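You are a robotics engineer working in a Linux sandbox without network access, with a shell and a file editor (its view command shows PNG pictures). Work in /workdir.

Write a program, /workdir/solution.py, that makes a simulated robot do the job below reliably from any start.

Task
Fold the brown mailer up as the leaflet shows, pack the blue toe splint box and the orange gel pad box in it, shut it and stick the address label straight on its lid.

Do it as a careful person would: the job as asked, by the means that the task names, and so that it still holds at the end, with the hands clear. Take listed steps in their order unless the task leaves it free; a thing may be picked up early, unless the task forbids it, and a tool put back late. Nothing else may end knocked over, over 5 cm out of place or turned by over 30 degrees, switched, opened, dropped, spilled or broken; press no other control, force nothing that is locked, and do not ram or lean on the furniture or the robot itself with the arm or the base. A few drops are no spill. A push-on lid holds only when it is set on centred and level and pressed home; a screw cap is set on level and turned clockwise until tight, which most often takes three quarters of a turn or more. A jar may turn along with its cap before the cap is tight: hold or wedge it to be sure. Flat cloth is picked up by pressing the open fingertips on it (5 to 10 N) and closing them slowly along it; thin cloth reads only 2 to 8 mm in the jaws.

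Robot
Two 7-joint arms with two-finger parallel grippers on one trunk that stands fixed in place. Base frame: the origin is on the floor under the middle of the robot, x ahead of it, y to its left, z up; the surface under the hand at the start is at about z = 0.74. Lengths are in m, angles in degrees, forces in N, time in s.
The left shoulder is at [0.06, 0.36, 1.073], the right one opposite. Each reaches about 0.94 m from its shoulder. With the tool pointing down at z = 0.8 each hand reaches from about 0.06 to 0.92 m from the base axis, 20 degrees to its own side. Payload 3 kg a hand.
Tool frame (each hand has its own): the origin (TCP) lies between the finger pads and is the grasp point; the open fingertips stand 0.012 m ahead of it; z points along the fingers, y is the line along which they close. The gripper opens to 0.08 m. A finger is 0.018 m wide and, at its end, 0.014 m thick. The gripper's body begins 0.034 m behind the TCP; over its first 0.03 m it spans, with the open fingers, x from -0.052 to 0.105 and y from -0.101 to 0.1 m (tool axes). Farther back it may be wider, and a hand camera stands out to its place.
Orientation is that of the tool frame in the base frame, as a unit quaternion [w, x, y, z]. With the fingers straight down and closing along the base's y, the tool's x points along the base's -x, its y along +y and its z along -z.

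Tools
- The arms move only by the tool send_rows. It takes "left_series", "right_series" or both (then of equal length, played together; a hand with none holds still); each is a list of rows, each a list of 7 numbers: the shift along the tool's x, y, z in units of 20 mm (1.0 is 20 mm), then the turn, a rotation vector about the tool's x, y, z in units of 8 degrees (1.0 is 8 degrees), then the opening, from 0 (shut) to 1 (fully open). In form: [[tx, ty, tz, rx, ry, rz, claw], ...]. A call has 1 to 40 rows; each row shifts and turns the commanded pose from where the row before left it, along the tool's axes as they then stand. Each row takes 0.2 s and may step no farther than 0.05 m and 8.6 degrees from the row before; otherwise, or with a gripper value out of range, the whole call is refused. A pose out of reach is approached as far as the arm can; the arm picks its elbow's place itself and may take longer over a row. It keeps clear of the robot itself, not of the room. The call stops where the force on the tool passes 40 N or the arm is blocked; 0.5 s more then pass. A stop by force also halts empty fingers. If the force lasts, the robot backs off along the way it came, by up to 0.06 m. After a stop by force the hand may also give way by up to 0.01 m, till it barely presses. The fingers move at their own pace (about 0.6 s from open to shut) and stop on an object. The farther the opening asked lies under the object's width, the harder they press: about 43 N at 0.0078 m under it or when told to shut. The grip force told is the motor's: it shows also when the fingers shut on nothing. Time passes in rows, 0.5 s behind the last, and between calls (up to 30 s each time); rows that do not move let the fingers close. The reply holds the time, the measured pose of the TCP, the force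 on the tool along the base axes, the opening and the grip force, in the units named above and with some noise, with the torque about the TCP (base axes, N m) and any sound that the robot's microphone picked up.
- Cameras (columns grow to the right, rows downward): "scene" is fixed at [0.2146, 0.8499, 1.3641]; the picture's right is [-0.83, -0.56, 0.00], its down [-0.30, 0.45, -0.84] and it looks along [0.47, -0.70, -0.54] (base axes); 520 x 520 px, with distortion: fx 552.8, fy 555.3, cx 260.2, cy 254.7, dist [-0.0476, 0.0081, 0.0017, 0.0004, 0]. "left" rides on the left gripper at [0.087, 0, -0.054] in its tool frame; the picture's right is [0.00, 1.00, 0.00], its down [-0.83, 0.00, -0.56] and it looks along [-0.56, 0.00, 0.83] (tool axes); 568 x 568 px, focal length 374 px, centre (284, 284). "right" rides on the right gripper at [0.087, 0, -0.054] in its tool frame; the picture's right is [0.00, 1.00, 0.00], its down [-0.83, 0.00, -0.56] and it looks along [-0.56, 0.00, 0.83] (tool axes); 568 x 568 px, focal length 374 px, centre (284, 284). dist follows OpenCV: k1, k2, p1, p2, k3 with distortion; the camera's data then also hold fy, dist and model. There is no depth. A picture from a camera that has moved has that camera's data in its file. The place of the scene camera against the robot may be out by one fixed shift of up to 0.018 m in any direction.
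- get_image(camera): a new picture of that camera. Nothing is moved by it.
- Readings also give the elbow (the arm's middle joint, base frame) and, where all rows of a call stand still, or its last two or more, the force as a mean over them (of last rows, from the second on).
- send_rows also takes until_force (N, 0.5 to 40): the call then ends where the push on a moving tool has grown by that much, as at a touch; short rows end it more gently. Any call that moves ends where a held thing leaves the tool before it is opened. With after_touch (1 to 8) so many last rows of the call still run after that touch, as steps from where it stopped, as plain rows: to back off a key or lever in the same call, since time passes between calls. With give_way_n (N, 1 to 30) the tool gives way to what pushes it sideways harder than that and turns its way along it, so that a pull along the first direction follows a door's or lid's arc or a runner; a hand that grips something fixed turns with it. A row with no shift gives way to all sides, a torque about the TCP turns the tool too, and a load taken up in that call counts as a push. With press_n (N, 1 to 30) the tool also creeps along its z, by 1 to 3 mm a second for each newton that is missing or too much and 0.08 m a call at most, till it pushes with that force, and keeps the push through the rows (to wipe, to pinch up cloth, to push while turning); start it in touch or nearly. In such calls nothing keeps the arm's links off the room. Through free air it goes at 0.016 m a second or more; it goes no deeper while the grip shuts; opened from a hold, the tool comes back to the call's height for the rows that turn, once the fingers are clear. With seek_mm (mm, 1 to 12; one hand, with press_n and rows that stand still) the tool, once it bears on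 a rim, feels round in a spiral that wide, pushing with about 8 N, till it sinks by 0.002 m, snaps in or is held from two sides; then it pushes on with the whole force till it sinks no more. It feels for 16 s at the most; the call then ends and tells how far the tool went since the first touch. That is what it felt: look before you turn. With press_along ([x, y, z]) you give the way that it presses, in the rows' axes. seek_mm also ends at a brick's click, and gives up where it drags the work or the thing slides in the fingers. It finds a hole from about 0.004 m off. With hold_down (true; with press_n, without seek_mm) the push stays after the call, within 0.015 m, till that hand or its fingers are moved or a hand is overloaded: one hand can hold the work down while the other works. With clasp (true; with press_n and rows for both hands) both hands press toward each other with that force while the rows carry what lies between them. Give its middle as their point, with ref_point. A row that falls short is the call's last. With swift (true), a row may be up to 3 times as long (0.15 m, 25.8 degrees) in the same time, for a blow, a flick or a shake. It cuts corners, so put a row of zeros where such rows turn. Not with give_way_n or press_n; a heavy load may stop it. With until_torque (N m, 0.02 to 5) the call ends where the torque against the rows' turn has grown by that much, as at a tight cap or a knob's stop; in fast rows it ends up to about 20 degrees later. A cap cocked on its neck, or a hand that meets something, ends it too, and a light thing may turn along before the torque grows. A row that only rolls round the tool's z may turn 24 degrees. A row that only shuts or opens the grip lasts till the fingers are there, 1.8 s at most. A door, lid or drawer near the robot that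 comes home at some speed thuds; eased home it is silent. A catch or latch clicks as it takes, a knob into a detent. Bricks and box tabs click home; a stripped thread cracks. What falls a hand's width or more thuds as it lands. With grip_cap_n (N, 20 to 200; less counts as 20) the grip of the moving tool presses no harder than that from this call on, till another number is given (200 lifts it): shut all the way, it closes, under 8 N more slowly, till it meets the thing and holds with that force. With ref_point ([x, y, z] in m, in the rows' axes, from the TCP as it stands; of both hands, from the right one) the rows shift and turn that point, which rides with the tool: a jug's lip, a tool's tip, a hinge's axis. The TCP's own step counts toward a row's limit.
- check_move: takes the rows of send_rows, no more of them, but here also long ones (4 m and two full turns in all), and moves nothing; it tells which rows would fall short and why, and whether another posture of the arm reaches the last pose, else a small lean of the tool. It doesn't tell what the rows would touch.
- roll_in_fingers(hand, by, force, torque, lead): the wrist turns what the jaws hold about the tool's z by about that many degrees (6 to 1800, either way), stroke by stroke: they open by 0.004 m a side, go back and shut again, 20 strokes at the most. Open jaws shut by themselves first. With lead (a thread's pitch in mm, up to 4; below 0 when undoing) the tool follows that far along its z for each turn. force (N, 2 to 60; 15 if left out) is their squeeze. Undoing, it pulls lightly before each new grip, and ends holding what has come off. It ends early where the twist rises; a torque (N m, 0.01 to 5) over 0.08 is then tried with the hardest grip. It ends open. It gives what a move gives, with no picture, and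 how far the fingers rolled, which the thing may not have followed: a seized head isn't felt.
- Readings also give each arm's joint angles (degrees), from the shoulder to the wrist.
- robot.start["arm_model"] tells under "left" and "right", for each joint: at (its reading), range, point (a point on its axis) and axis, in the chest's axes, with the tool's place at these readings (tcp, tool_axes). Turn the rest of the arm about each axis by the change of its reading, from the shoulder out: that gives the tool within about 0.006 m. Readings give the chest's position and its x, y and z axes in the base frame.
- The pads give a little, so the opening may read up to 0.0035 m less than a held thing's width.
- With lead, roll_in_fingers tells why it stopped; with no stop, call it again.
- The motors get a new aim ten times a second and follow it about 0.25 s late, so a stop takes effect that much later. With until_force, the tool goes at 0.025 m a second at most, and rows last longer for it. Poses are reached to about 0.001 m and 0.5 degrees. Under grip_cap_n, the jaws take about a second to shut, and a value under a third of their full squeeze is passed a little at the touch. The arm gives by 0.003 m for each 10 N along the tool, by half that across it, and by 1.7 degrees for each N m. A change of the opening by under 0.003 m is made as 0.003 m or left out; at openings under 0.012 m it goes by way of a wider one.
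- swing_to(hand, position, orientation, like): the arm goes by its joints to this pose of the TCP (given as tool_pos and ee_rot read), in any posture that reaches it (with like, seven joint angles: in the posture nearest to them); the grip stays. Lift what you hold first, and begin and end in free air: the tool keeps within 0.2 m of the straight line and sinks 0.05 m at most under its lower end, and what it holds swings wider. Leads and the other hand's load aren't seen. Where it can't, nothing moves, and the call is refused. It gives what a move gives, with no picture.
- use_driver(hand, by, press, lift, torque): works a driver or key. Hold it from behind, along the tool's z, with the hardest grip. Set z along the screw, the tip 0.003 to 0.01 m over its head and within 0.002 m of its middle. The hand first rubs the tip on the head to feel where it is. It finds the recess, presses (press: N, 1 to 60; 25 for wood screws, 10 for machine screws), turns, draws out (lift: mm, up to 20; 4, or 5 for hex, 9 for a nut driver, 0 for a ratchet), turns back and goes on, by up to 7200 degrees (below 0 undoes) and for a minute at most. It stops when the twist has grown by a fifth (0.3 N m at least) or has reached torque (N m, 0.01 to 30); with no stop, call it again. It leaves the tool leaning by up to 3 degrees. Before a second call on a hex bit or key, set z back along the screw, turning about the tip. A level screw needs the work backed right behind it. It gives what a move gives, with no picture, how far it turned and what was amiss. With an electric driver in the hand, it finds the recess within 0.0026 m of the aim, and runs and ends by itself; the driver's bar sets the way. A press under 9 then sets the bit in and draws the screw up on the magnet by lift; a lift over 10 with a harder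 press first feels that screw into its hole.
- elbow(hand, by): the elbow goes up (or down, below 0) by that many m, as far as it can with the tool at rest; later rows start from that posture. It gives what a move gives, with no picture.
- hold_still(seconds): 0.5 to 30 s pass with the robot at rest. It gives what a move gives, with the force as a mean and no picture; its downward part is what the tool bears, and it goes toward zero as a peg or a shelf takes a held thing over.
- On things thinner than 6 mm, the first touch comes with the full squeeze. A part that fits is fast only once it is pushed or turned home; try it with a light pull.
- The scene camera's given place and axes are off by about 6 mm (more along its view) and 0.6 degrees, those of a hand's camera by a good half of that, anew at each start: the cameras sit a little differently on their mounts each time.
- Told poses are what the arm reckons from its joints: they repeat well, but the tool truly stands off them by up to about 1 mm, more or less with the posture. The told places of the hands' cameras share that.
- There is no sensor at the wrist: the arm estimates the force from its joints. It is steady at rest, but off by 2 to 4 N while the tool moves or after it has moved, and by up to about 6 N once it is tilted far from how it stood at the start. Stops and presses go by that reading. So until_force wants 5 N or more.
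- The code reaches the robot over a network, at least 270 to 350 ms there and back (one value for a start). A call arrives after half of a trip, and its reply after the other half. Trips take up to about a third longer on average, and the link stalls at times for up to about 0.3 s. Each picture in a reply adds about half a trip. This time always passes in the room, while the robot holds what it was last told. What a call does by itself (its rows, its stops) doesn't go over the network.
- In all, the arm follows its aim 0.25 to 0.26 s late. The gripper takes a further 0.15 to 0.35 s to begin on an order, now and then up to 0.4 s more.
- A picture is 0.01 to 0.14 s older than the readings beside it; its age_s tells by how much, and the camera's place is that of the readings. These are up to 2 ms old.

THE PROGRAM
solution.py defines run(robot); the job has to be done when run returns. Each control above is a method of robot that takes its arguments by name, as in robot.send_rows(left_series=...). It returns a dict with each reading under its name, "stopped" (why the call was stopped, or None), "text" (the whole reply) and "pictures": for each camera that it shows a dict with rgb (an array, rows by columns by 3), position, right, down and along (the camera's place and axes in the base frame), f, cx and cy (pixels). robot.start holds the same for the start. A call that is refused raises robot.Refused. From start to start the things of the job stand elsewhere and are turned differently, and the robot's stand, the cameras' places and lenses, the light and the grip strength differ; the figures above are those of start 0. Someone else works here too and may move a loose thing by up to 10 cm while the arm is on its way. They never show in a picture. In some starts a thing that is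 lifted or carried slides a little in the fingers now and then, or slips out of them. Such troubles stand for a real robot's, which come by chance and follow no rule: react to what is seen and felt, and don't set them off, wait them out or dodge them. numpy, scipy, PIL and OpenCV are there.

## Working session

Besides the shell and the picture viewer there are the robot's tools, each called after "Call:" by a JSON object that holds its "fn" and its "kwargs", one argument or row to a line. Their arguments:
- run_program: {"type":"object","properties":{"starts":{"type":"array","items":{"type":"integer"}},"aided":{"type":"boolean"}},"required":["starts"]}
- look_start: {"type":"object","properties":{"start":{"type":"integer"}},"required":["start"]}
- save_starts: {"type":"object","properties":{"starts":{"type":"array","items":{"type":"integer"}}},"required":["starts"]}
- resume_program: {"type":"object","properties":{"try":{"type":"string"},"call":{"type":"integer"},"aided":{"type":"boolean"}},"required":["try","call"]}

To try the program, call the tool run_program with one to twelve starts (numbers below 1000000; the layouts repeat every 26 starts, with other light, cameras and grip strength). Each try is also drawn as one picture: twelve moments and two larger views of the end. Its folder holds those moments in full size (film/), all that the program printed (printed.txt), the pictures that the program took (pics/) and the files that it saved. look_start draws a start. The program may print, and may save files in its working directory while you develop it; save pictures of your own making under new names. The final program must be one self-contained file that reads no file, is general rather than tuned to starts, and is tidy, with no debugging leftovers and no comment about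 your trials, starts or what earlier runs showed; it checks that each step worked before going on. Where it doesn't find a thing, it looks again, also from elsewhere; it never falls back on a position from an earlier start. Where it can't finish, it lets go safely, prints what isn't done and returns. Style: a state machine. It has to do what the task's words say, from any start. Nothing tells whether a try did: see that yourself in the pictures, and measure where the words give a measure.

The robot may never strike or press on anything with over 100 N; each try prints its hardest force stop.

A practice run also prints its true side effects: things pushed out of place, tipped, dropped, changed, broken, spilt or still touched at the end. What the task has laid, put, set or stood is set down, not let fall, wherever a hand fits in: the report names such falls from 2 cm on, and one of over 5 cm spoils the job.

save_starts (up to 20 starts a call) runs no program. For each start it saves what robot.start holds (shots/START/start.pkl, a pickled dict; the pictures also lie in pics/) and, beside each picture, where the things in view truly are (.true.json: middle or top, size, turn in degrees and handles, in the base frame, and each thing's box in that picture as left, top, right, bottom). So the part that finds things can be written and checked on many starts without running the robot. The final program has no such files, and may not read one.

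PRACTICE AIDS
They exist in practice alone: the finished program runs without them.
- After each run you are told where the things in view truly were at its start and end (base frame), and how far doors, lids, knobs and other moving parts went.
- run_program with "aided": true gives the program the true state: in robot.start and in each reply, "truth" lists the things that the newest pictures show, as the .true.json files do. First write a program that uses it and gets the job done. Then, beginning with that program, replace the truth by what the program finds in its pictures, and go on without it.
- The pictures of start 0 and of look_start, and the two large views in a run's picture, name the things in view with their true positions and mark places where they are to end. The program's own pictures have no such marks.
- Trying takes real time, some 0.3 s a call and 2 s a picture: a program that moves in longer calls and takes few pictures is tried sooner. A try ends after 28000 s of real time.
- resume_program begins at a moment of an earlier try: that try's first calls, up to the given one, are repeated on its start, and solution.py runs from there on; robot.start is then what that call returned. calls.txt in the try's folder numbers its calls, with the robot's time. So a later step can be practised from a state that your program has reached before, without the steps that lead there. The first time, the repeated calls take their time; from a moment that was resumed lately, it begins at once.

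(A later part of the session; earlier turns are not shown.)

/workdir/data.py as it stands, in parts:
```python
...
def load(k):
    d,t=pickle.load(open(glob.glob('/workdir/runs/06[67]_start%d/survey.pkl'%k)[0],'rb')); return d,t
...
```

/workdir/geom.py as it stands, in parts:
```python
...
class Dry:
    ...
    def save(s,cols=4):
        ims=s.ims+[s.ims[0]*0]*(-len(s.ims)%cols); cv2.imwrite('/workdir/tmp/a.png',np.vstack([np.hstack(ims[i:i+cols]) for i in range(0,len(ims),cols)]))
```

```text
truly, parts that move: brown mailer right inner wall turns from 90 (shut) to 0 (open) degrees: 0 at the start, 0 to 124.3 on the way, 93.3 at the end; brown mailer right wall top turns from 90 (shut) to 0 (open) degrees: 0 at the start, -0.1 to 89.2 on the way, 86.1 at the end; brown mailer right outer wall turns from 90 (shut) to 0 (open) degrees: -0 at the start, -0 to 90.5 on the way, 89.6 at the end; brown mailer right back ear turns from 90 (shut) to 0 (open) degrees: 0 at the start, -71.1 to 130.1 on the way, 89.5 at the end; brown mailer right front ear turns from 90 (shut) to 0 (open) degrees: -0 at the start, -0 to 148.4 on the way, 89.5 at the end; brown mailer right lid wing turns from 90 (shut) to 0 (open) degrees: 0 at the start, 0 to 148.8 on the way, 89 at the end; brown mailer left front ear turns from 90 (shut) to 0 (open) degrees: -0 at the start, -0 to 149.8 on the way, 89.5 at the end; brown mailer back wall turns from 90 (shut) to 0 (open) degrees: -0 at the start, -0 to 158.7 on the way, 91.1 at the end
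The mailer is packed, shut and labelled.

start 16: the program ran to its end; ended at 1092 s after 493 calls; force stops 0; side effects: none; picture: runs/091_start16/film.png
truly, at the start (base frame, m): brown mailer middle [0.646, 0.073, 0.741], turned 65.0 degrees; blue toe splint box middle [0.656, 0.367, 0.749], turned -115.0 degrees; brown mailer inside top [0.643, 0.074, 0.743], turned 65.0 degrees; orange gel pad box middle [0.847, 0.303, 0.748], turned 87.0 degrees; address label middle [0.787, -0.297, 0.815], turned -81.0 degrees; brown mailer right lid wing middle [0.534, 0.241, 0.741], turned to 0.0 degrees (shut 90.0, open 0.0); brown mailer left front ear middle [0.675, -0.068, 0.741], turned to -0.0 degrees (shut 90.0, open 0.0); brown mailer left inner wall middle [0.566, -0.1, 0.741], turned to 0.0 degrees (shut 90.0, open 0.0); brown mailer left wall top middle [0.58, -0.07, 0.741], turned to 0.0 degrees (shut 90.0, open 0.0); brown mailer left outer wall middle [0.594, -0.04, 0.741], turned to -0.0 degrees (shut 90.0, open 0.0); brown mailer right back ear middle [0.617, 0.213, 0.741], turned to 0.0 degrees (shut 90.0, open 0.0); brown mailer tuck flap middle [0.416, 0.18, 0.741], turned to -0.0 degrees (shut 90.0, open 0.0); label feeder middle [0.829, -0.291, 0.777], turned -81.0 degrees; brown mailer lid middle [0.49, 0.146, 0.741], turned to -0.0 degrees (shut 90.0, open 0.0); brown mailer front wall middle [0.725, 0.036, 0.741], turned to 0.0 degrees (shut 90.0, open 0.0); brown mailer left back ear middle [0.52, 0.005, 0.741], turned to 0.0 degrees (shut 90.0, open 0.0)
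truly, at the end (base frame, m): address label middle [0.625, 0.098, 0.802], turned 1.0 degrees; brown mailer front wall middle [0.624, 0.04, 0.772], turned to 89.3 degrees (shut 90.0, open 0.0); brown mailer tuck flap middle [0.624, 0.043, 0.771], turned to 88.2 degrees (shut 90.0, open 0.0); brown mailer lid middle [0.624, 0.098, 0.8], turned to 91.4 degrees (shut 90.0, open 0.0); brown mailer left wall top middle [0.533, 0.096, 0.803], turned to 88.5 degrees (shut 90.0, open 0.0); brown mailer right wall top middle [0.714, 0.098, 0.803], turned to 86.1 degrees (shut 90.0, open 0.0); brown mailer left lid wing middle [0.541, 0.097, 0.778], turned to 89.0 degrees (shut 90.0, open 0.0); brown mailer right lid wing middle [0.706, 0.099, 0.778], turned to 89.0 degrees (shut 90.0, open 0.0); brown mailer left inner wall middle [0.537, 0.096, 0.773], turned to 90.8 degrees (shut 90.0, open 0.0); brown mailer left outer wall middle [0.53, 0.096, 0.772], turned to 89.5 degrees (shut 90.0, open 0.0); brown mailer right inner wall middle [0.71, 0.098, 0.773], turned to 93.3 degrees (shut 90.0, open 0.0); brown mailer right outer wall middle [0.717, 0.098, 0.772], turned to 89.6 degrees (shut 90.0, open 0.0); brown mailer back wall middle [0.623, 0.153, 0.772], turned to 91.0 degrees (shut 90.0, open 0.0); label feeder middle [0.829, -0.291, 0.777], turned -81.0 degrees
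truly, parts that move: brown mailer right lid wing turns from 90 (shut) to 0 (open) degrees: 0 at the start, 0 to 148.9 on the way, 89 at the end; brown mailer left front ear turns from 90 (shut) to 0 (open) degrees: -0 at the start, -0 to 149.4 on the way, 89.5 at the end; brown mailer left inner wall turns from 90 (shut) to 0 (open) degrees: 0 at the start, 0 to 105 on the way, 90.8 at the end; brown mailer left wall top turns from 90 (shut) to 0 (open) degrees: 0 at the start, 0 to 98.4 on the way, 88.5 at the end; brown mailer left outer wall turns from 90 (shut) to 0 (open) degrees: -0 at the start, -0.3 to 90.4 on the way, 89.5 at the end; brown mailer right back ear turns from 90 (shut) to 0 (open) degrees: 0 at the start, -70.5 to 131.6 on the way, 89.5 at the end; brown mailer tuck flap turns from 90 (shut) to 0 (open) degrees: -0 at the start, -0 to 161.1 on the way, 88.2 at the end; brown mailer lid turns from 90 (shut) to 0 (open) degrees: -0 at the start, -113.6 to 91.4 on the way, 91.4 at the end
Could not pack the toe splint box: the blue box has moved.
Could not pack the toe splint box: the blue box slipped out of the fingers.
The mailer is packed, shut and labelled.

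start 17: the program ran to its end; ended at 1043 s after 463 calls; force stops 0; side effects: none; picture: runs/091_start17/film.png
truly, at the start (base frame, m): brown mailer middle [0.583, -0.058, 0.741], turned -25.0 degrees; blue toe splint box middle [0.596, 0.433, 0.749], turned 87.0 degrees; brown mailer inside top [0.585, -0.054, 0.743], turned -25.0 degrees; orange gel pad box middle [0.727, 0.37, 0.748], turned 132.0 degrees; address label middle [0.612, -0.318, 0.815], turned -84.0 degrees; label feeder middle [0.655, -0.313, 0.777], turned -84.0 degrees; brown mailer right front ear middle [0.65, -0.184, 0.741], turned to -0.0 degrees (shut 90.0, open 0.0); brown mailer left lid wing middle [0.563, 0.144, 0.741], turned to 0.0 degrees (shut 90.0, open 0.0); brown mailer front wall middle [0.546, -0.136, 0.741], turned to 0.0 degrees (shut 90.0, open 0.0); brown mailer left back ear middle [0.516, 0.069, 0.741], turned to 0.0 degrees (shut 90.0, open 0.0); brown mailer right outer wall middle [0.695, -0.111, 0.741], turned to -0.0 degrees (shut 90.0, open 0.0); brown mailer right wall top middle [0.726, -0.125, 0.741], turned to 0.0 degrees (shut 90.0, open 0.0); brown mailer right inner wall middle [0.756, -0.14, 0.741], turned to 0.0 degrees (shut 90.0, open 0.0); brown mailer lid middle [0.657, 0.098, 0.741], turned to -0.0 degrees (shut 90.0, open 0.0); brown mailer tuck flap middle [0.692, 0.172, 0.741], turned to -0.0 degrees (shut 90.0, open 0.0); brown mailer left inner wall middle [0.41, 0.024, 0.741], turned to -0.0 degrees (shut 90.0, open 0.0)
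truly, at the end (base frame, m): brown mailer middle [0.525, 0.097, 0.741], turned 1.0 degrees; address label middle [0.525, 0.099, 0.802], turned 1.0 degrees; brown mailer front wall middle [0.526, 0.04, 0.772], turned to 89.2 degrees (shut 90.0, open 0.0); brown mailer tuck flap middle [0.526, 0.043, 0.771], turned to 88.3 degrees (shut 90.0, open 0.0); brown mailer lid middle [0.525, 0.097, 0.8], turned to 91.2 degrees (shut 90.0, open 0.0); brown mailer left wall top middle [0.435, 0.095, 0.803], turned to 89.3 degrees (shut 90.0, open 0.0); brown mailer right wall top middle [0.615, 0.098, 0.803], turned to 86.1 degrees (shut 90.0, open 0.0); brown mailer left lid wing middle [0.442, 0.096, 0.778], turned to 89.0 degrees (shut 90.0, open 0.0); brown mailer right lid wing middle [0.607, 0.098, 0.778], turned to 89.0 degrees (shut 90.0, open 0.0); brown mailer left inner wall middle [0.438, 0.095, 0.773], turned to 90.0 degrees (shut 90.0, open 0.0); brown mailer right inner wall middle [0.611, 0.098, 0.773], turned to 93.2 degrees (shut 90.0, open 0.0); brown mailer left outer wall middle [0.431, 0.095, 0.772], turned to 89.5 degrees (shut 90.0, open 0.0); brown mailer right outer wall middle [0.618, 0.098, 0.772], turned to 89.6 degrees (shut 90.0, open 0.0); brown mailer back wall middle [0.524, 0.152, 0.772], turned to 91.2 degrees (shut 90.0, open 0.0); label feeder middle [0.655, -0.313, 0.777], turned -84.0 degrees
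truly, parts that move: brown mailer right front ear turns from 90 (shut) to 0 (open) degrees: -0 at the start, -0 to 148.8 on the way, 89.5 at the end; brown mailer left lid wing turns from 90 (shut) to 0 (open) degrees: 0 at the start, 0 to 149.1 on the way, 89 at the end; brown mailer front wall turns from 90 (shut) to 0 (open) degrees: 0 at the start, 0 to 132.9 on the way, 89.2 at the end; brown mailer left back ear turns from 90 (shut) to 0 (open) degrees: 0 at the start, -71.3 to 129.6 on the way, 89.5 at the end; brown mailer right outer wall turns from 90 (shut) to 0 (open) degrees: -0 at the start, -0 to 90.4 on the way, 89.6 at the end; brown mailer right wall top turns from 90 (shut) to 0 (open) degrees: 0 at the start, -0.1 to 89.1 on the way, 86.1 at the end; brown mailer right inner wall turns from 90 (shut) to 0 (open) degrees: 0 at the start, 0 to 119.2 on the way, 93.2 at the end; brown mailer lid turns from 90 (shut) to 0 (open) degrees: -0 at the start, -113.8 to 91.4 on the way, 91.2 at the end
The mailer is packed, shut and labelled.

start 18: the program ran to its end; ended at 1054 s after 476 calls; force stops 0; side effects: none; picture: runs/091_start18/film.png
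truly, at the start (base frame, m): brown mailer middle [0.641, -0.142, 0.741], turned 28.0 degrees; blue toe splint box middle [0.525, 0.372, 0.749], turned 16.0 degrees; brown mailer inside top [0.639, -0.139, 0.743], turned 28.0 degrees; orange gel pad box middle [0.485, 0.219, 0.748], turned -16.0 degrees; address label middle [0.54, -0.391, 0.815], turned -81.0 degrees; label feeder middle [0.582, -0.385, 0.777], turned -81.0 degrees; brown mailer left front ear middle [0.579, -0.271, 0.741], turned to -0.0 degrees (shut 90.0, open 0.0); brown mailer left inner wall middle [0.472, -0.231, 0.741], turned to 0.0 degrees (shut 90.0, open 0.0); brown mailer left wall top middle [0.501, -0.215, 0.741], turned to 0.0 degrees (shut 90.0, open 0.0); brown mailer left outer wall middle [0.531, -0.2, 0.741], turned to -0.0 degrees (shut 90.0, open 0.0); brown mailer tuck flap middle [0.524, 0.083, 0.741], turned to -0.0 degrees (shut 90.0, open 0.0); brown mailer front wall middle [0.681, -0.219, 0.741], turned to 0.0 degrees (shut 90.0, open 0.0); brown mailer left back ear middle [0.5, -0.12, 0.741], turned to 0.0 degrees (shut 90.0, open 0.0); brown mailer right lid wing middle [0.654, 0.059, 0.741], turned to 0.0 degrees (shut 90.0, open 0.0); brown mailer lid middle [0.561, 0.011, 0.741], turned to -0.0 degrees (shut 90.0, open 0.0); brown mailer back wall middle [0.601, -0.065, 0.741], turned to -0.0 degrees (shut 90.0, open 0.0)
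truly, at the end (base frame, m): address label middle [0.524, 0.093, 0.802], turned 1.0 degrees; brown mailer front wall middle [0.525, 0.036, 0.772], turned to 89.3 degrees (shut 90.0, open 0.0); brown mailer tuck flap middle [0.525, 0.039, 0.771], turned to 88.2 degrees (shut 90.0, open 0.0); brown mailer lid middle [0.524, 0.093, 0.8], turned to 91.3 degrees (shut 90.0, open 0.0); brown mailer left wall top middle [0.434, 0.092, 0.803], turned to 88.4 degrees (shut 90.0, open 0.0); brown mailer right wall top middle [0.615, 0.094, 0.803], turned to 85.9 degrees (shut 90.0, open 0.0); brown mailer left lid wing middle [0.442, 0.092, 0.778], turned to 89.0 degrees (shut 90.0, open 0.0); brown mailer right lid wing middle [0.607, 0.094, 0.778], turned to 89.0 degrees (shut 90.0, open 0.0); brown mailer left inner wall middle [0.438, 0.092, 0.773], turned to 91.0 degrees (shut 90.0, open 0.0); brown mailer right inner wall middle [0.611, 0.093, 0.773], turned to 93.4 degrees (shut 90.0, open 0.0); brown mailer left outer wall middle [0.431, 0.092, 0.772], turned to 89.5 degrees (shut 90.0, open 0.0); brown mailer right outer wall middle [0.618, 0.094, 0.772], turned to 89.6 degrees (shut 90.0, open 0.0); brown mailer back wall middle [0.524, 0.149, 0.772], turned to 91.1 degrees (shut 90.0, open 0.0); label feeder middle [0.582, -0.385, 0.777], turned -81.0 degrees
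truly, parts that move: brown mailer left front ear turns from 90 (shut) to 0 (open) degrees: -0 at the start, -0 to 147.1 on the way, 89.5 at the end; brown mailer left inner wall turns from 90 (shut) to 0 (open) degrees: 0 at the start, 0 to 107.7 on the way, 91 at the end; brown mailer left wall top turns from 90 (shut) to 0 (open) degrees: 0 at the start, 0 to 99 on the way, 88.4 at the end; brown mailer left outer wall turns from 90 (shut) to 0 (open) degrees: -0 at the start, -0.3 to 90.4 on the way, 89.5 at the end; brown mailer tuck flap turns from 90 (shut) to 0 (open) degrees: -0 at the start, -0 to 160.5 on the way, 88.2 at the end; brown mailer front wall turns from 90 (shut) to 0 (open) degrees: 0 at the start, 0 to 133.3 on the way, 89.3 at the end; brown mailer left back ear turns from 90 (shut) to 0 (open) degrees: 0 at the start, -74.2 to 137.9 on the way, 89.5 at the end; brown mailer right lid wing turns from 90 (shut) to 0 (open) degrees: 0 at the start, 0 to 150.2 on the way, 89 at the end
Could not move the two boxes out of the way: the orange box has moved.
The mailer is packed, shut and labelled.

start 19: the program ran to its end; ended at 1006 s after 450 calls; force stops 0; side effects: none; picture: runs/091_start19/film.png
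truly, at the start (base frame, m): brown mailer middle [0.705, -0.021, 0.741], turned 61.0 degrees; blue toe splint box middle [0.586, 0.368, 0.749], turned -64.0 degrees; brown mailer inside top [0.702, -0.019, 0.743], turned 61.0 degrees; orange gel pad box middle [0.573, 0.247, 0.748], turned -170.0 degrees; address label middle [0.503, -0.411, 0.815], turned -51.0 degrees; brown mailer right lid wing middle [0.604, 0.154, 0.741], turned to 0.0 degrees (shut 90.0, open 0.0); brown mailer right back ear middle [0.686, 0.121, 0.741], turned to 0.0 degrees (shut 90.0, open 0.0); brown mailer right inner wall middle [0.798, 0.147, 0.741], turned to 0.0 degrees (shut 90.0, open 0.0); brown mailer lid middle [0.554, 0.063, 0.741], turned to -0.0 degrees (shut 90.0, open 0.0); brown mailer left inner wall middle [0.613, -0.188, 0.741], turned to 0.0 degrees (shut 90.0, open 0.0); brown mailer tuck flap middle [0.483, 0.102, 0.741], turned to -0.0 degrees (shut 90.0, open 0.0); brown mailer right wall top middle [0.782, 0.118, 0.741], turned to 0.0 degrees (shut 90.0, open 0.0); label feeder middle [0.536, -0.383, 0.777], turned -51.0 degrees; brown mailer left back ear middle [0.575, -0.08, 0.741], turned to 0.0 degrees (shut 90.0, open 0.0); brown mailer left wall top middle [0.629, -0.159, 0.741], turned to 0.0 degrees (shut 90.0, open 0.0); brown mailer right outer wall middle [0.765, 0.088, 0.741], turned to -0.0 degrees (shut 90.0, open 0.0)
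truly, at the end (base frame, m): brown mailer middle [0.525, 0.085, 0.741], turned 1.0 degrees; address label middle [0.522, 0.086, 0.802], turned 0.0 degrees; brown mailer front wall middle [0.525, 0.029, 0.772], turned to 89.2 degrees (shut 90.0, open 0.0); brown mailer tuck flap middle [0.525, 0.032, 0.771], turned to 88.3 degrees (shut 90.0, open 0.0); brown mailer lid middle [0.525, 0.086, 0.8], turned to 91.2 degrees (shut 90.0, open 0.0); brown mailer left wall top middle [0.434, 0.084, 0.803], turned to 88.5 degrees (shut 90.0, open 0.0); brown mailer right wall top middle [0.615, 0.087, 0.803], turned to 86.4 degrees (shut 90.0, open 0.0); brown mailer left lid wing middle [0.442, 0.085, 0.778], turned to 89.0 degrees (shut 90.0, open 0.0); brown mailer right lid wing middle [0.607, 0.087, 0.778], turned to 89.0 degrees (shut 90.0, open 0.0); brown mailer left inner wall middle [0.438, 0.084, 0.773], turned to 90.8 degrees (shut 90.0, open 0.0); brown mailer right inner wall middle [0.611, 0.086, 0.773], turned to 92.9 degrees (shut 90.0, open 0.0); brown mailer left outer wall middle [0.431, 0.084, 0.772], turned to 89.5 degrees (shut 90.0, open 0.0); brown mailer right outer wall middle [0.618, 0.087, 0.772], turned to 89.6 degrees (shut 90.0, open 0.0); brown mailer back wall middle [0.524, 0.141, 0.772], turned to 91.2 degrees (shut 90.0, open 0.0); label feeder middle [0.536, -0.383, 0.777], turned -51.0 degrees
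truly, parts that move: brown mailer right lid wing turns from 90 (shut) to 0 (open) degrees: 0 at the start, 0 to 150.1 on the way, 89 at the end; brown mailer right back ear turns from 90 (shut) to 0 (open) degrees: 0 at the start, -70.6 to 135.4 on the way, 89.5 at the end; brown mailer right inner wall turns from 90 (shut) to 0 (open) degrees: 0 at the start, 0 to 120.4 on the way, 92.9 at the end; brown mailer lid turns from 90 (shut) to 0 (open) degrees: -0 at the start, -113.4 to 91.3 on the way, 91.2 at the end; brown mailer left inner wall turns from 90 (shut) to 0 (open) degrees: 0 at the start, 0 to 107.9 on the way, 90.8 at the end; brown mailer tuck flap turns from 90 (shut) to 0 (open) degrees: -0 at the start, -0 to 162.2 on the way, 88.3 at the end; brown mailer right wall top turns from 90 (shut) to 0 (open) degrees: 0 at the start, -0.1 to 89.1 on the way, 86.4 at the end; brown mailer left back ear turns from 90 (shut) to 0 (open) degrees: 0 at the start, -70.6 to 134.6 on the way, 89.5 at the end
The mailer is packed, shut and labelled.

start 20: the program ran to its end; ended at 1004 s after 445 calls; force stops 0; side effects: none; picture: runs/091_start20/film.png
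truly, at the start (base frame, m): brown mailer middle [0.681, -0.003, 0.741], turned 49.0 degrees; blue toe splint box middle [0.545, 0.347, 0.749], turned -179.0 degrees; brown mailer inside top [0.678, 0.0, 0.743], turned 49.0 degrees; orange gel pad box middle [0.728, 0.365, 0.748], turned 76.0 degrees; address label middle [0.535, -0.34, 0.815], turned -98.0 degrees; brown mailer right lid wing middle [0.618, 0.189, 0.741], turned to 0.0 degrees (shut 90.0, open 0.0); brown mailer tuck flap middle [0.488, 0.163, 0.741], turned to -0.0 degrees (shut 90.0, open 0.0); brown mailer right back ear middle [0.691, 0.14, 0.741], turned to 0.0 degrees (shut 90.0, open 0.0); brown mailer left front ear middle [0.671, -0.146, 0.741], turned to -0.0 degrees (shut 90.0, open 0.0); brown mailer lid middle [0.55, 0.11, 0.741], turned to -0.0 degrees (shut 90.0, open 0.0); brown mailer left wall top middle [0.578, -0.123, 0.741], turned to 0.0 degrees (shut 90.0, open 0.0); brown mailer left inner wall middle [0.557, -0.148, 0.741], turned to 0.0 degrees (shut 90.0, open 0.0); brown mailer left outer wall middle [0.6, -0.097, 0.741], turned to -0.0 degrees (shut 90.0, open 0.0); label feeder middle [0.577, -0.346, 0.777], turned -98.0 degrees; brown mailer front wall middle [0.747, -0.059, 0.741], turned to 0.0 degrees (shut 90.0, open 0.0); brown mailer left back ear middle [0.541, -0.034, 0.741], turned to 0.0 degrees (shut 90.0, open 0.0)
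truly, at the end (base frame, m): brown mailer middle [0.524, 0.099, 0.741], turned 0.0 degrees; address label middle [0.523, 0.102, 0.802], turned 1.0 degrees; brown mailer front wall middle [0.524, 0.042, 0.772], turned to 89.3 degrees (shut 90.0, open 0.0); brown mailer tuck flap middle [0.524, 0.045, 0.771], turned to 88.2 degrees (shut 90.0, open 0.0); brown mailer lid middle [0.524, 0.099, 0.8], turned to 91.3 degrees (shut 90.0, open 0.0); brown mailer left wall top middle [0.434, 0.099, 0.803], turned to 89.2 degrees (shut 90.0, open 0.0); brown mailer right wall top middle [0.614, 0.099, 0.803], turned to 86.4 degrees (shut 90.0, open 0.0); brown mailer left lid wing middle [0.442, 0.099, 0.778], turned to 89.0 degrees (shut 90.0, open 0.0); brown mailer right lid wing middle [0.606, 0.1, 0.778], turned to 89.0 degrees (shut 90.0, open 0.0); brown mailer left inner wall middle [0.438, 0.099, 0.773], turned to 90.1 degrees (shut 90.0, open 0.0); brown mailer right inner wall middle [0.611, 0.099, 0.773], turned to 92.9 degrees (shut 90.0, open 0.0); brown mailer left outer wall middle [0.431, 0.099, 0.772], turned to 89.5 degrees (shut 90.0, open 0.0); brown mailer right outer wall middle [0.618, 0.099, 0.772], turned to 89.6 degrees (shut 90.0, open 0.0); brown mailer back wall middle [0.524, 0.155, 0.772], turned to 91.1 degrees (shut 90.0, open 0.0); label feeder middle [0.577, -0.346, 0.777], turned -98.0 degrees
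truly, parts that move: brown mailer right lid wing turns from 90 (shut) to 0 (open) degrees: 0 at the start, 0 to 149.8 on the way, 89 at the end; brown mailer tuck flap turns from 90 (shut) to 0 (open) degrees: -0 at the start, -0 to 161.3 on the way, 88.2 at the end; brown mailer right back ear turns from 90 (shut) to 0 (open) degrees: 0 at the start, -71.8 to 137.1 on the way, 89.5 at the end; brown mailer left front ear turns from 90 (shut) to 0 (open) degrees: -0 at the start, -0 to 150.6 on the way, 89.5 at the end; brown mailer lid turns from 90 (shut) to 0 (open) degrees: -0 at the start, -113.8 to 91.4 on the way, 91.3 at the end; brown mailer left wall top turns from 90 (shut) to 0 (open) degrees: 0 at the start, 0 to 99.1 on the way, 89.2 at the end; brown mailer left inner wall turns from 90 (shut) to 0 (open) degrees: 0 at the start, 0 to 108.2 on the way, 90.1 at the end; brown mailer left outer wall turns from 90 (shut) to 0 (open) degrees: -0 at the start, -0.4 to 90.4 on the way, 89.5 at the end
Could not move the two boxes out of the way: the orange box has moved.
The mailer is packed, shut and labelled.

start 21: the program ran to its end; ended at 963 s after 426 calls; force stops 0; side effects: none; picture: runs/091_start21/film.png
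truly, at the start (base frame, m): brown mailer middle [0.655, 0.093, 0.741], turned 46.0 degrees; blue toe splint box middle [0.625, 0.429, 0.749], turned 152.0 degrees; brown mailer inside top [0.652, 0.096, 0.743], turned 46.0 degrees; orange gel pad box middle [0.778, 0.336, 0.748], turned 172.0 degrees; address label middle [0.716, -0.289, 0.815], turned -118.0 degrees; brown mailer right lid wing middle [0.605, 0.289, 0.741], turned to 0.0 degrees (shut 90.0, open 0.0); brown mailer left front ear middle [0.636, -0.049, 0.741], turned to -0.0 degrees (shut 90.0, open 0.0); brown mailer right back ear middle [0.675, 0.235, 0.741], turned to 0.0 degrees (shut 90.0, open 0.0); brown mailer tuck flap middle [0.474, 0.271, 0.741], turned to -0.0 degrees (shut 90.0, open 0.0); brown mailer lid middle [0.532, 0.214, 0.741], turned to -0.0 degrees (shut 90.0, open 0.0); brown mailer left inner wall middle [0.521, -0.043, 0.741], turned to 0.0 degrees (shut 90.0, open 0.0); label feeder middle [0.754, -0.309, 0.777], turned -118.0 degrees; brown mailer left wall top middle [0.544, -0.02, 0.741], turned to 0.0 degrees (shut 90.0, open 0.0); brown mailer left outer wall middle [0.568, 0.004, 0.741], turned to -0.0 degrees (shut 90.0, open 0.0); brown mailer back wall middle [0.593, 0.154, 0.741], turned to -0.0 degrees (shut 90.0, open 0.0); brown mailer front wall middle [0.717, 0.032, 0.741], turned to 0.0 degrees (shut 90.0, open 0.0)
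truly, at the end (base frame, m): brown mailer middle [0.528, 0.092, 0.741], turned 1.0 degrees; address label middle [0.529, 0.094, 0.802], turned 1.0 degrees; brown mailer front wall middle [0.528, 0.035, 0.772], turned to 89.3 degrees (shut 90.0, open 0.0); brown mailer tuck flap middle [0.528, 0.038, 0.771], turned to 88.3 degrees (shut 90.0, open 0.0); brown mailer lid middle [0.528, 0.093, 0.8], turned to 91.3 degrees (shut 90.0, open 0.0); brown mailer left wall top middle [0.437, 0.091, 0.803], turned to 88.9 degrees (shut 90.0, open 0.0); brown mailer right wall top middle [0.618, 0.093, 0.803], turned to 86.3 degrees (shut 90.0, open 0.0); brown mailer left lid wing middle [0.445, 0.092, 0.778], turned to 89.0 degrees (shut 90.0, open 0.0); brown mailer right lid wing middle [0.61, 0.094, 0.778], turned to 89.0 degrees (shut 90.0, open 0.0); brown mailer left inner wall middle [0.441, 0.091, 0.773], turned to 90.4 degrees (shut 90.0, open 0.0); brown mailer right inner wall middle [0.614, 0.093, 0.773], turned to 93.0 degrees (shut 90.0, open 0.0); brown mailer left outer wall middle [0.434, 0.091, 0.772], turned to 89.5 degrees (shut 90.0, open 0.0); brown mailer right outer wall middle [0.621, 0.093, 0.772], turned to 89.6 degrees (shut 90.0, open 0.0); brown mailer back wall middle [0.527, 0.148, 0.772], turned to 91.1 degrees (shut 90.0, open 0.0); label feeder middle [0.754, -0.309, 0.777], turned -118.0 degrees
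truly, parts that move: brown mailer right lid wing turns from 90 (shut) to 0 (open) degrees: 0 at the start, 0 to 150.4 on the way, 89 at the end; brown mailer left front ear turns from 90 (shut) to 0 (open) degrees: -0 at the start, -0 to 149.6 on the way, 89.5 at the end; brown mailer right back ear turns from 90 (shut) to 0 (open) degrees: 0 at the start, -71.6 to 135.9 on the way, 89.5 at the end; brown mailer tuck flap turns from 90 (shut) to 0 (open) degrees: -0 at the start, -0 to 161.2 on the way, 88.3 at the end; brown mailer lid turns from 90 (shut) to 0 (open) degrees: -0 at the start, -113.8 to 91.4 on the way, 91.3 at the end; brown mailer left inner wall turns from 90 (shut) to 0 (open) degrees: 0 at the start, 0 to 107.2 on the way, 90.4 at the end; brown mailer left wall top turns from 90 (shut) to 0 (open) degrees: 0 at the start, 0 to 99.1 on the way, 88.9 at the end; brown mailer left outer wall turns from 90 (shut) to 0 (open) degrees: -0 at the start, -0.3 to 90.4 on the way, 89.5 at the end
The mailer is packed, shut and labelled.

start 22: the program ran to its end; ended at 1021 s after 457 calls; force stops 0; side effects: none; picture: runs/091_start22/film.png
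truly, at the start (base frame, m): brown mailer middle [0.572, 0.145, 0.741], turned -91.0 degrees; blue toe splint box middle [0.761, 0.371, 0.749], turned -3.0 degrees; brown mailer inside top [0.576, 0.145, 0.743], turned -91.0 degrees; orange gel pad box middle [0.634, 0.514, 0.748], turned 160.0 degrees; address label middle [0.712, -0.131, 0.815], turned -108.0 degrees; brown mailer left inner wall middle [0.577, 0.336, 0.741], turned to 0.0 degrees (shut 90.0, open 0.0); brown mailer left wall top middle [0.576, 0.303, 0.741], turned to 0.0 degrees (shut 90.0, open 0.0); brown mailer left front ear middle [0.489, 0.261, 0.741], turned to -0.0 degrees (shut 90.0, open 0.0); brown mailer left outer wall middle [0.575, 0.269, 0.741], turned to -0.0 degrees (shut 90.0, open 0.0); brown mailer left back ear middle [0.661, 0.258, 0.741], turned to 0.0 degrees (shut 90.0, open 0.0); brown mailer front wall middle [0.486, 0.147, 0.741], turned to 0.0 degrees (shut 90.0, open 0.0); brown mailer right front ear middle [0.484, 0.032, 0.741], turned to -0.0 degrees (shut 90.0, open 0.0); brown mailer right inner wall middle [0.568, -0.046, 0.741], turned to 0.0 degrees (shut 90.0, open 0.0); brown mailer right wall top middle [0.569, -0.013, 0.741], turned to 0.0 degrees (shut 90.0, open 0.0); brown mailer right outer wall middle [0.57, 0.021, 0.741], turned to -0.0 degrees (shut 90.0, open 0.0); brown mailer left lid wing middle [0.748, 0.245, 0.741], turned to 0.0 degrees (shut 90.0, open 0.0)
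truly, at the end (base frame, m): brown mailer middle [0.572, 0.196, 0.741], turned 1.0 degrees; address label middle [0.572, 0.198, 0.802], turned 1.0 degrees; brown mailer front wall middle [0.573, 0.139, 0.772], turned to 89.3 degrees (shut 90.0, open 0.0); brown mailer tuck flap middle [0.573, 0.142, 0.771], turned to 88.2 degrees (shut 90.0, open 0.0); brown mailer lid middle [0.572, 0.197, 0.8], turned to 91.3 degrees (shut 90.0, open 0.0); brown mailer left wall top middle [0.482, 0.195, 0.803], turned to 90.0 degrees (shut 90.0, open 0.0); brown mailer right wall top middle [0.662, 0.197, 0.803], turned to 86.0 degrees (shut 90.0, open 0.0); brown mailer left lid wing middle [0.489, 0.196, 0.778], turned to 89.0 degrees (shut 90.0, open 0.0); brown mailer right lid wing middle [0.654, 0.198, 0.778], turned to 89.0 degrees (shut 90.0, open 0.0); brown mailer left inner wall middle [0.485, 0.195, 0.773], turned to 89.3 degrees (shut 90.0, open 0.0); brown mailer right inner wall middle [0.658, 0.197, 0.773], turned to 93.3 degrees (shut 90.0, open 0.0); brown mailer left outer wall middle [0.478, 0.195, 0.772], turned to 89.5 degrees (shut 90.0, open 0.0); brown mailer right outer wall middle [0.665, 0.198, 0.772], turned to 89.6 degrees (shut 90.0, open 0.0); brown mailer back wall middle [0.571, 0.252, 0.772], turned to 91.1 degrees (shut 90.0, open 0.0); label feeder middle [0.753, -0.144, 0.777], turned -108.0 degrees
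truly, parts that move: brown mailer left inner wall turns from 90 (shut) to 0 (open) degrees: 0 at the start, 0 to 105.1 on the way, 89.3 at the end; brown mailer left wall top turns from 90 (shut) to 0 (open) degrees: 0 at the start, 0 to 99 on the way, 90 at the end; brown mailer left front ear turns from 90 (shut) to 0 (open) degrees: -0 at the start, -0 to 146.3 on the way, 89.5 at the end; brown mailer left outer wall turns from 90 (shut) to 0 (open) degrees: -0 at the start, -0.3 to 90.4 on the way, 89.5 at the end; brown mailer left back ear turns from 90 (shut) to 0 (open) degrees: 0 at the start, -71.6 to 130.9 on the way, 89.5 at the end; brown mailer front wall turns from 90 (shut) to 0 (open) degrees: 0 at the start, 0 to 131.9 on the way, 89.3 at the end; brown mailer right front ear turns from 90 (shut) to 0 (open) degrees: -0 at the start, -0 to 147.2 on the way, 89.5 at the end; brown mailer right inner wall turns from 90 (shut) to 0 (open) degrees: 0 at the start, 0 to 123.9 on the way, 93.3 at the end
The mailer is packed, shut and labelled.

start 23: the program ran to its end; ended at 1124 s after 495 calls; force stops 0; side effects: none; picture: runs/091_start23/film.png
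truly, at the start (base frame, m): brown mailer middle [0.512, 0.023, 0.741], turned -101.0 degrees; blue toe splint box middle [0.651, 0.37, 0.749], turned 89.0 degrees; brown mailer inside top [0.516, 0.022, 0.743], turned -101.0 degrees; orange gel pad box middle [0.71, 0.248, 0.748], turned 145.0 degrees; address label middle [0.636, -0.355, 0.815], turned -58.0 degrees; brown mailer left inner wall middle [0.549, 0.211, 0.741], turned to 0.0 degrees (shut 90.0, open 0.0); brown mailer left wall top middle [0.542, 0.178, 0.741], turned to 0.0 degrees (shut 90.0, open 0.0); label feeder middle [0.673, -0.332, 0.777], turned -58.0 degrees; brown mailer left front ear middle [0.45, 0.152, 0.741], turned to -0.0 degrees (shut 90.0, open 0.0); brown mailer left outer wall middle [0.536, 0.145, 0.741], turned to -0.0 degrees (shut 90.0, open 0.0); brown mailer left back ear middle [0.618, 0.12, 0.741], turned to 0.0 degrees (shut 90.0, open 0.0); brown mailer front wall middle [0.427, 0.04, 0.741], turned to 0.0 degrees (shut 90.0, open 0.0); brown mailer right lid wing middle [0.662, -0.113, 0.741], turned to 0.0 degrees (shut 90.0, open 0.0); brown mailer right back ear middle [0.574, -0.106, 0.741], turned to 0.0 degrees (shut 90.0, open 0.0); brown mailer right inner wall middle [0.475, -0.164, 0.741], turned to 0.0 degrees (shut 90.0, open 0.0); brown mailer right wall top middle [0.482, -0.132, 0.741], turned to 0.0 degrees (shut 90.0, open 0.0)
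truly, at the end (base frame, m): address label middle [0.527, 0.1, 0.802], turned 1.0 degrees; brown mailer front wall middle [0.527, 0.041, 0.772], turned to 89.3 degrees (shut 90.0, open 0.0); brown mailer tuck flap middle [0.527, 0.044, 0.771], turned to 88.2 degrees (shut 90.0, open 0.0); brown mailer lid middle [0.527, 0.099, 0.8], turned to 91.3 degrees (shut 90.0, open 0.0); brown mailer left wall top middle [0.437, 0.098, 0.803], turned to 89.3 degrees (shut 90.0, open 0.0); brown mailer right wall top middle [0.617, 0.099, 0.803], turned to 85.7 degrees (shut 90.0, open 0.0); brown mailer left lid wing middle [0.444, 0.098, 0.778], turned to 89.0 degrees (shut 90.0, open 0.0); brown mailer right lid wing middle [0.609, 0.099, 0.778], turned to 89.0 degrees (shut 90.0, open 0.0); brown mailer left inner wall middle [0.44, 0.098, 0.773], turned to 90.0 degrees (shut 90.0, open 0.0); brown mailer right inner wall middle [0.613, 0.099, 0.773], turned to 93.7 degrees (shut 90.0, open 0.0); brown mailer left outer wall middle [0.433, 0.098, 0.772], turned to 89.5 degrees (shut 90.0, open 0.0); brown mailer right outer wall middle [0.62, 0.099, 0.772], turned to 89.6 degrees (shut 90.0, open 0.0); brown mailer back wall middle [0.526, 0.154, 0.772], turned to 91.1 degrees (shut 90.0, open 0.0); label feeder middle [0.673, -0.332, 0.777], turned -58.0 degrees
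truly, parts that move: brown mailer left inner wall turns from 90 (shut) to 0 (open) degrees: 0 at the start, 0 to 105.9 on the way, 90 at the end; brown mailer left wall top turns from 90 (shut) to 0 (open) degrees: 0 at the start, 0 to 99.1 on the way, 89.3 at the end; brown mailer left front ear turns from 90 (shut) to 0 (open) degrees: -0 at the start, -0 to 147.9 on the way, 89.5 at the end; brown mailer left outer wall turns from 90 (shut) to 0 (open) degrees: -0 at the start, -0.3 to 90.4 on the way, 89.5 at the end; brown mailer left back ear turns from 90 (shut) to 0 (open) degrees: 0 at the start, -71.8 to 139.5 on the way, 89.5 at the end; brown mailer front wall turns from 90 (shut) to 0 (open) degrees: 0 at the start, 0 to 133.6 on the way, 89.3 at the end; brown mailer right lid wing turns from 90 (shut) to 0 (open) degrees: 0 at the start, 0 to 148.9 on the way, 89 at the end; brown mailer right back ear turns from 90 (shut) to 0 (open) degrees: 0 at the start, -71.8 to 136.9 on the way, 89.5 at the end
Could not move the two boxes out of the way: the orange box has moved.
Could not pack the toe splint box: the blue box slipped out of the fingers.
The mailer is packed, shut and labelled.

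start 24: the program ran to its end; ended at 1025 s after 468 calls; force stops 0; side effects: none; picture: runs/091_start24/film.png
truly, at the start (base frame, m): brown mailer middle [0.566, 0.088, 0.741], turned 154.0 degrees; blue toe splint box middle [0.471, 0.337, 0.749], turned -108.0 degrees; brown mailer inside top [0.564, 0.085, 0.743], turned 154.0 degrees; orange gel pad box middle [0.755, 0.283, 0.748], turned -23.0 degrees; address label middle [0.531, -0.343, 0.815], turned -117.0 degrees; brown mailer left lid wing middle [0.583, -0.113, 0.741], turned to 0.0 degrees (shut 90.0, open 0.0); brown mailer lid middle [0.489, -0.066, 0.741], turned to -0.0 degrees (shut 90.0, open 0.0); brown mailer tuck flap middle [0.453, -0.14, 0.741], turned to -0.0 degrees (shut 90.0, open 0.0); brown mailer left back ear middle [0.631, -0.04, 0.741], turned to 0.0 degrees (shut 90.0, open 0.0); brown mailer back wall middle [0.527, 0.01, 0.741], turned to -0.0 degrees (shut 90.0, open 0.0); brown mailer right front ear middle [0.501, 0.216, 0.741], turned to -0.0 degrees (shut 90.0, open 0.0); brown mailer right lid wing middle [0.395, -0.021, 0.741], turned to 0.0 degrees (shut 90.0, open 0.0); brown mailer left outer wall middle [0.677, 0.033, 0.741], turned to -0.0 degrees (shut 90.0, open 0.0); brown mailer right outer wall middle [0.455, 0.143, 0.741], turned to -0.0 degrees (shut 90.0, open 0.0); brown mailer right wall top middle [0.424, 0.158, 0.741], turned to -0.0 degrees (shut 90.0, open 0.0); brown mailer right inner wall middle [0.395, 0.173, 0.741], turned to -0.0 degrees (shut 90.0, open 0.0)
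truly, at the end (base frame, m): brown mailer middle [0.527, 0.099, 0.741], turned 1.0 degrees; address label middle [0.527, 0.101, 0.802], turned 0.0 degrees; brown mailer front wall middle [0.527, 0.042, 0.772], turned to 89.3 degrees (shut 90.0, open 0.0); brown mailer tuck flap middle [0.527, 0.045, 0.771], turned to 88.3 degrees (shut 90.0, open 0.0); brown mailer lid middle [0.527, 0.099, 0.8], turned to 91.3 degrees (shut 90.0, open 0.0); brown mailer left wall top middle [0.436, 0.098, 0.803], turned to 88.8 degrees (shut 90.0, open 0.0); brown mailer right wall top middle [0.617, 0.1, 0.803], turned to 85.9 degrees (shut 90.0, open 0.0); brown mailer left lid wing middle [0.444, 0.099, 0.778], turned to 89.0 degrees (shut 90.0, open 0.0); brown mailer right lid wing middle [0.609, 0.1, 0.778], turned to 89.0 degrees (shut 90.0, open 0.0); brown mailer left inner wall middle [0.44, 0.098, 0.773], turned to 90.5 degrees (shut 90.0, open 0.0); brown mailer right inner wall middle [0.613, 0.1, 0.773], turned to 93.4 degrees (shut 90.0, open 0.0); brown mailer left outer wall middle [0.433, 0.098, 0.772], turned to 89.5 degrees (shut 90.0, open 0.0); brown mailer right outer wall middle [0.62, 0.1, 0.772], turned to 89.6 degrees (shut 90.0, open 0.0); brown mailer back wall middle [0.526, 0.155, 0.772], turned to 91.1 degrees (shut 90.0, open 0.0); label feeder middle [0.569, -0.362, 0.777], turned -117.0 degrees
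truly, parts that move: brown mailer left lid wing turns from 90 (shut) to 0 (open) degrees: 0 at the start, 0 to 149.6 on the way, 89 at the end; brown mailer lid turns from 90 (shut) to 0 (open) degrees: -0 at the start, -113.6 to 91.4 on the way, 91.3 at the end; brown mailer tuck flap turns from 90 (shut) to 0 (open) degrees: -0 at the start, -0 to 160.9 on the way, 88.3 at the end; brown mailer left back ear turns from 90 (shut) to 0 (open) degrees: 0 at the start, -72.6 to 133.7 on the way, 89.5 at the end; brown mailer back wall turns from 90 (shut) to 0 (open) degrees: -0 at the start, -0 to 159.2 on the way, 91.1 at the end; brown mailer right front ear turns from 90 (shut) to 0 (open) degrees: -0 at the start, -0 to 149 on the way, 89.5 at the end; brown mailer right lid wing turns from 90 (shut) to 0 (open) degrees: 0 at the start, 0 to 149.1 on the way, 89 at the end; brown mailer left outer wall turns from 90 (shut) to 0 (open) degrees: -0 at the start, -0.3 to 90.4 on the way, 89.5 at the end
The mailer is packed, shut and labelled.
```

View /workdir/runs/091_start13/film.png

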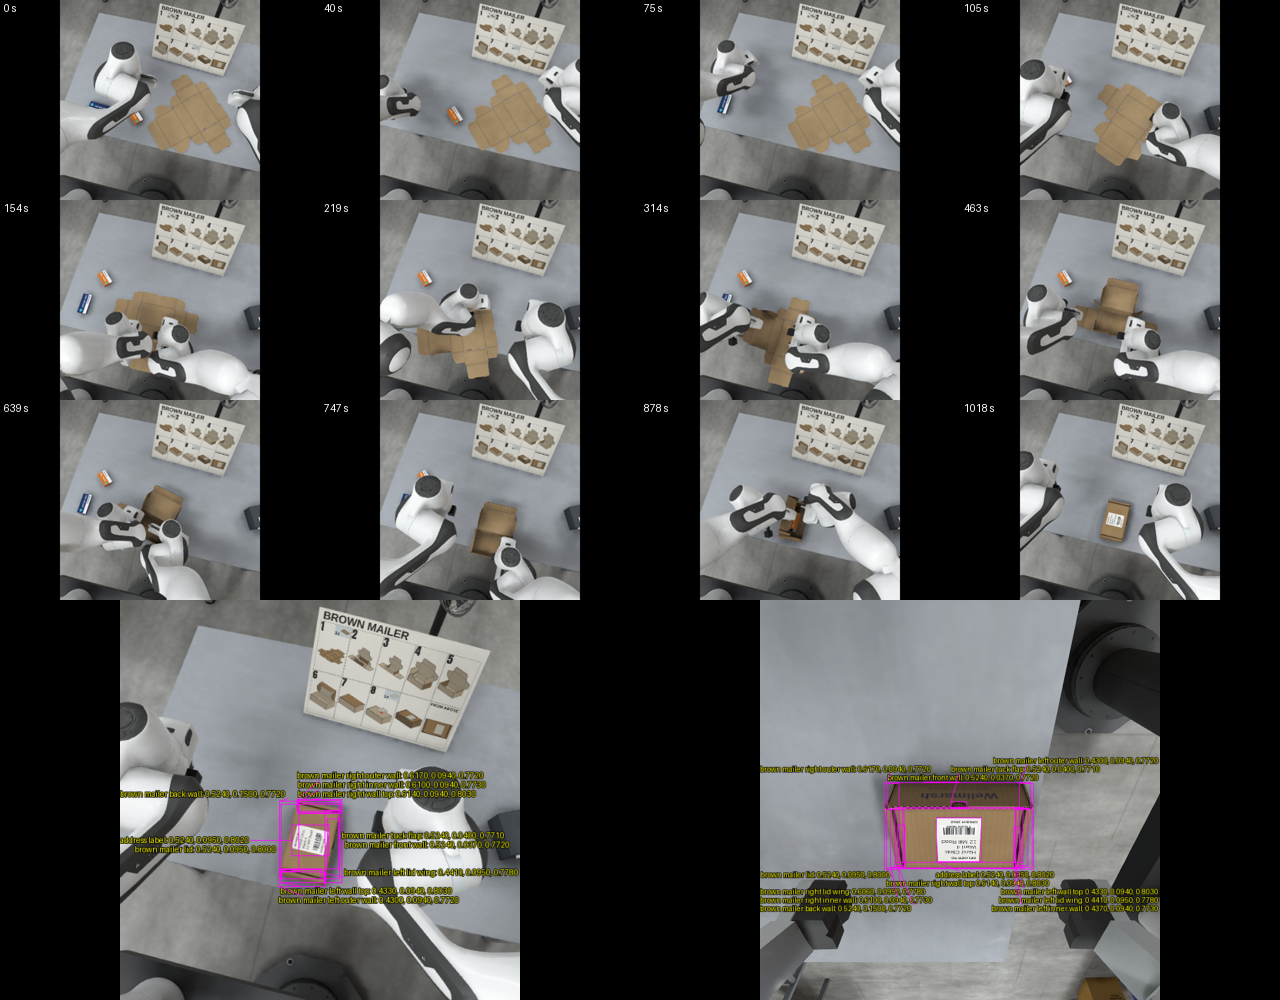

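```bash
cd /workdir; ls runs/091_start13/film; ls runs/091_start13/pics | grep png | tail -16 | tr '\n' ' '; tail -5 runs/091_start13/calls.txt | cut -c1-200; for s in 13 14; do grep -n -i "limit\|stopped" runs/091_start$s/calls.txt | cut -c1-260 | head; done; head -60 runs/091_start13/calls.txt | cut -c1-140
```

```text
00_0s.png
01_40s.png
02_75s.png
03_105s.png
04_154s.png
05_219s.png
06_314s.png
07_463s.png
08_639s.png
09_747s.png
10_878s.png
11_1018s.png
393_right.png 400_left.png 402_left.png 405_left.png 410_right.png 417_left.png 421_left.png 430_left.png 431_right.png 434_left.png 453_left.png 454_right.png 457_right.png 465_left.png 506_left.png 507_right.png 449 1011.7 s send_rows
450 1013.7 s send_rows
451 1016.8 s swing_to
452 1017.1 s get_image
453 1017.6 s get_image
1 2.1 s send_rows
2 2.4 s get_image
3 2.9 s get_image
4 5.6 s send_rows
5 6.0 s get_image
6 6.4 s get_image
7 15.1 s send_rows
8 15.4 s get_image
9 15.8 s get_image
10 18.5 s send_rows
11 18.8 s get_image
12 19.2 s get_image
13 23.0 s send_rows
14 23.3 s get_image
15 25.2 s send_rows
16 29.2 s send_rows
17 29.6 s get_image
18 32.2 s send_rows
19 35.0 s send_rows
20 36.2 s send_rows
21 39.4 s send_rows
22 40.4 s send_rows
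23 42.1 s send_rows
24 43.5 s send_rows
25 44.9 s send_rows
26 47.0 s send_rows
27 47.3 s get_image
28 51.9 s send_rows
29 52.3 s get_image
30 54.2 s send_rows
31 58.2 s send_rows
32 58.5 s get_image
33 61.1 s send_rows
34 63.9 s send_rows
35 65.1 s send_rows
36 68.7 s send_rows
37 69.8 s send_rows
38 71.5 s send_rows
39 73.3 s send_rows
40 74.9 s send_rows
41 76.9 s send_rows
42 77.2 s get_image
43 82.5 s send_rows
44 84.5 s send_rows
45 85.5 s send_rows
46 85.8 s get_image
47 91.2 s send_rows
48 92.3 s send_rows
49 94.1 s send_rows
50 96.3 s send_rows
51 98.3 s swing_to
52 100.5 s swing_to
53 100.8 s get_image
54 101.3 s get_image
55 105.2 s send_rows
56 107.2 s send_rows
57 107.5 s get_image
58 112.0 s send_rows
59 113.2 s send_rows
60 113.6 s get_image
```

```bash
cd /workdir; cat > tmp/ends.py <<'EOF'
import sys,glob,json,numpy as np,cv2
from PIL import Image
tiles=[]
for d in sorted(glob.glob('runs/%s_start*'%sys.argv[1]),key=lambda d:int(d.split('start')[1])):
    L=sorted(glob.glob(d+'/pics/*_left.json'))
    ins=[f for f in L if abs(json.load(open(f))['position'][2]-1.006)<0.003 and abs(json.load(open(f))['right'][0])>0.9]
    a=np.array(Image.open(ins[-1][:-4]+'png').convert('RGB'))[60:380,124:444]
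    b=np.array(Image.open(L[-1][:-4]+'png').convert('RGB'))[130:450,124:444]
    t=np.hstack([cv2.resize(i,(210,210),interpolation=cv2.INTER_AREA) for i in (a,b)]).copy()
    cv2.putText(t,d.split('start')[1],(4,20),0,.7,(255,0,0),2); tiles.append(t)
tiles+=[tiles[0]*0]*(-len(tiles)%3)
Image.fromarray(np.vstack([np.hstack(tiles[i:i+3]) for i in range(0,len(tiles),3)])).save('tmp/a.png')
EOF
python3 tmp/ends.py 091; cat runs/091_start13/printed.txt runs/091_start14/printed.txt; sed -n 60,112p runs/091_start13/calls.txt | tr '\n' ';'; echo; sed -n 100,150p runs/091_start14/calls.txt | tr '\n' ';'
```

```text
Could not crease the wings of the lid: a hand was stopped: stopped in row 22 (right hand): the force on the tool passed its limit at 40 N (.
The mailer is packed, shut and labelled.
Could not raise the back wall: a hand was stopped: stopped in row 1 (right hand): the force on the tool passed its limit at 40 N (t.
The mailer is packed, shut and labelled.
60 113.6 s get_image;61 116.7 s send_rows;62 118.8 s send_rows;63 119.1 s get_image;64 120.6 s send_rows;65 121.8 s send_rows;66 122.1 s get_image;67 124.2 s send_rows;68 126.0 s swing_to;69 127.6 s swing_to;70 129.8 s swing_to;71 131.8 s send_rows;72 133.8 s send_rows;73 134.2 s get_image;74 137.1 s swing_to;75 139.2 s send_rows;76 141.4 s send_rows;77 142.7 s send_rows;78 147.7 s send_rows;79 153.5 s hold_still;80 156.6 s send_rows;81 157.8 s send_rows;82 159.9 s send_rows;83 162.2 s swing_to;84 164.2 s swing_to;85 164.5 s get_image;86 165.0 s get_image;87 167.3 s swing_to;88 169.3 s send_rows;89 171.3 s send_rows;90 172.4 s send_rows;91 172.7 s get_image;92 175.8 s swing_to;93 177.7 s send_rows;94 179.9 s send_rows;95 181.1 s send_rows;96 186.5 s send_rows;97 192.4 s hold_still;98 195.3 s send_rows;99 196.6 s send_rows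;100 198.8 s send_rows;101 200.6 s swing_to;102 202.9 s swing_to;103 203.2 s get_image;104 203.7 s get_image;105 206.9 s send_rows;106 208.9 s send_rows;107 210.0 s send_rows;108 210.3 s get_image;109 219.5 s send_rows;110 222.5 s send_rows;111 223.7 s send_rows;112 224.1 s get_image;
100 206.6 s swing_to;101 208.8 s send_rows;102 210.8 s send_rows;103 211.8 s send_rows;104 212.2 s get_image;105 215.3 s swing_to;106 216.9 s send_rows;107 219.2 s send_rows;108 220.4 s send_rows;109 225.7 s send_rows;110 236.5 s hold_still;111 239.9 s send_rows;112 241.2 s send_rows;113 243.4 s send_rows;114 246.1 s swing_to;115 248.2 s swing_to;116 248.6 s get_image;117 249.1 s get_image;118 251.8 s swing_to;119 253.8 s send_rows;120 255.9 s send_rows;121 256.9 s send_rows;122 257.2 s get_image;123 261.0 s swing_to;124 262.8 s send_rows;125 264.6 s send_rows;126 266.1 s send_rows;127 267.2 s send_rows;128 269.2 s send_rows;129 270.6 s send_rows;130 272.7 s send_rows;131 274.9 s send_rows;132 276.9 s send_rows;133 278.8 s send_rows;134 282.0 s swing_to;135 283.8 s swing_to;136 284.1 s get_image;137 284.6 s get_image;138 287.3 s swing_to;139 289.3 s send_rows;140 291.3 s send_rows;141 292.4 s send_rows;142 292.7 s get_image;143 296.5 s swing_to;144 297.7 s send_rows;145 299.6 s send_rows;146 301.4 s send_rows;147 310.2 s send_rows;148 312.9 s send_rows;149 314.7 s send_rows;150 316.6 s send_rows;
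```

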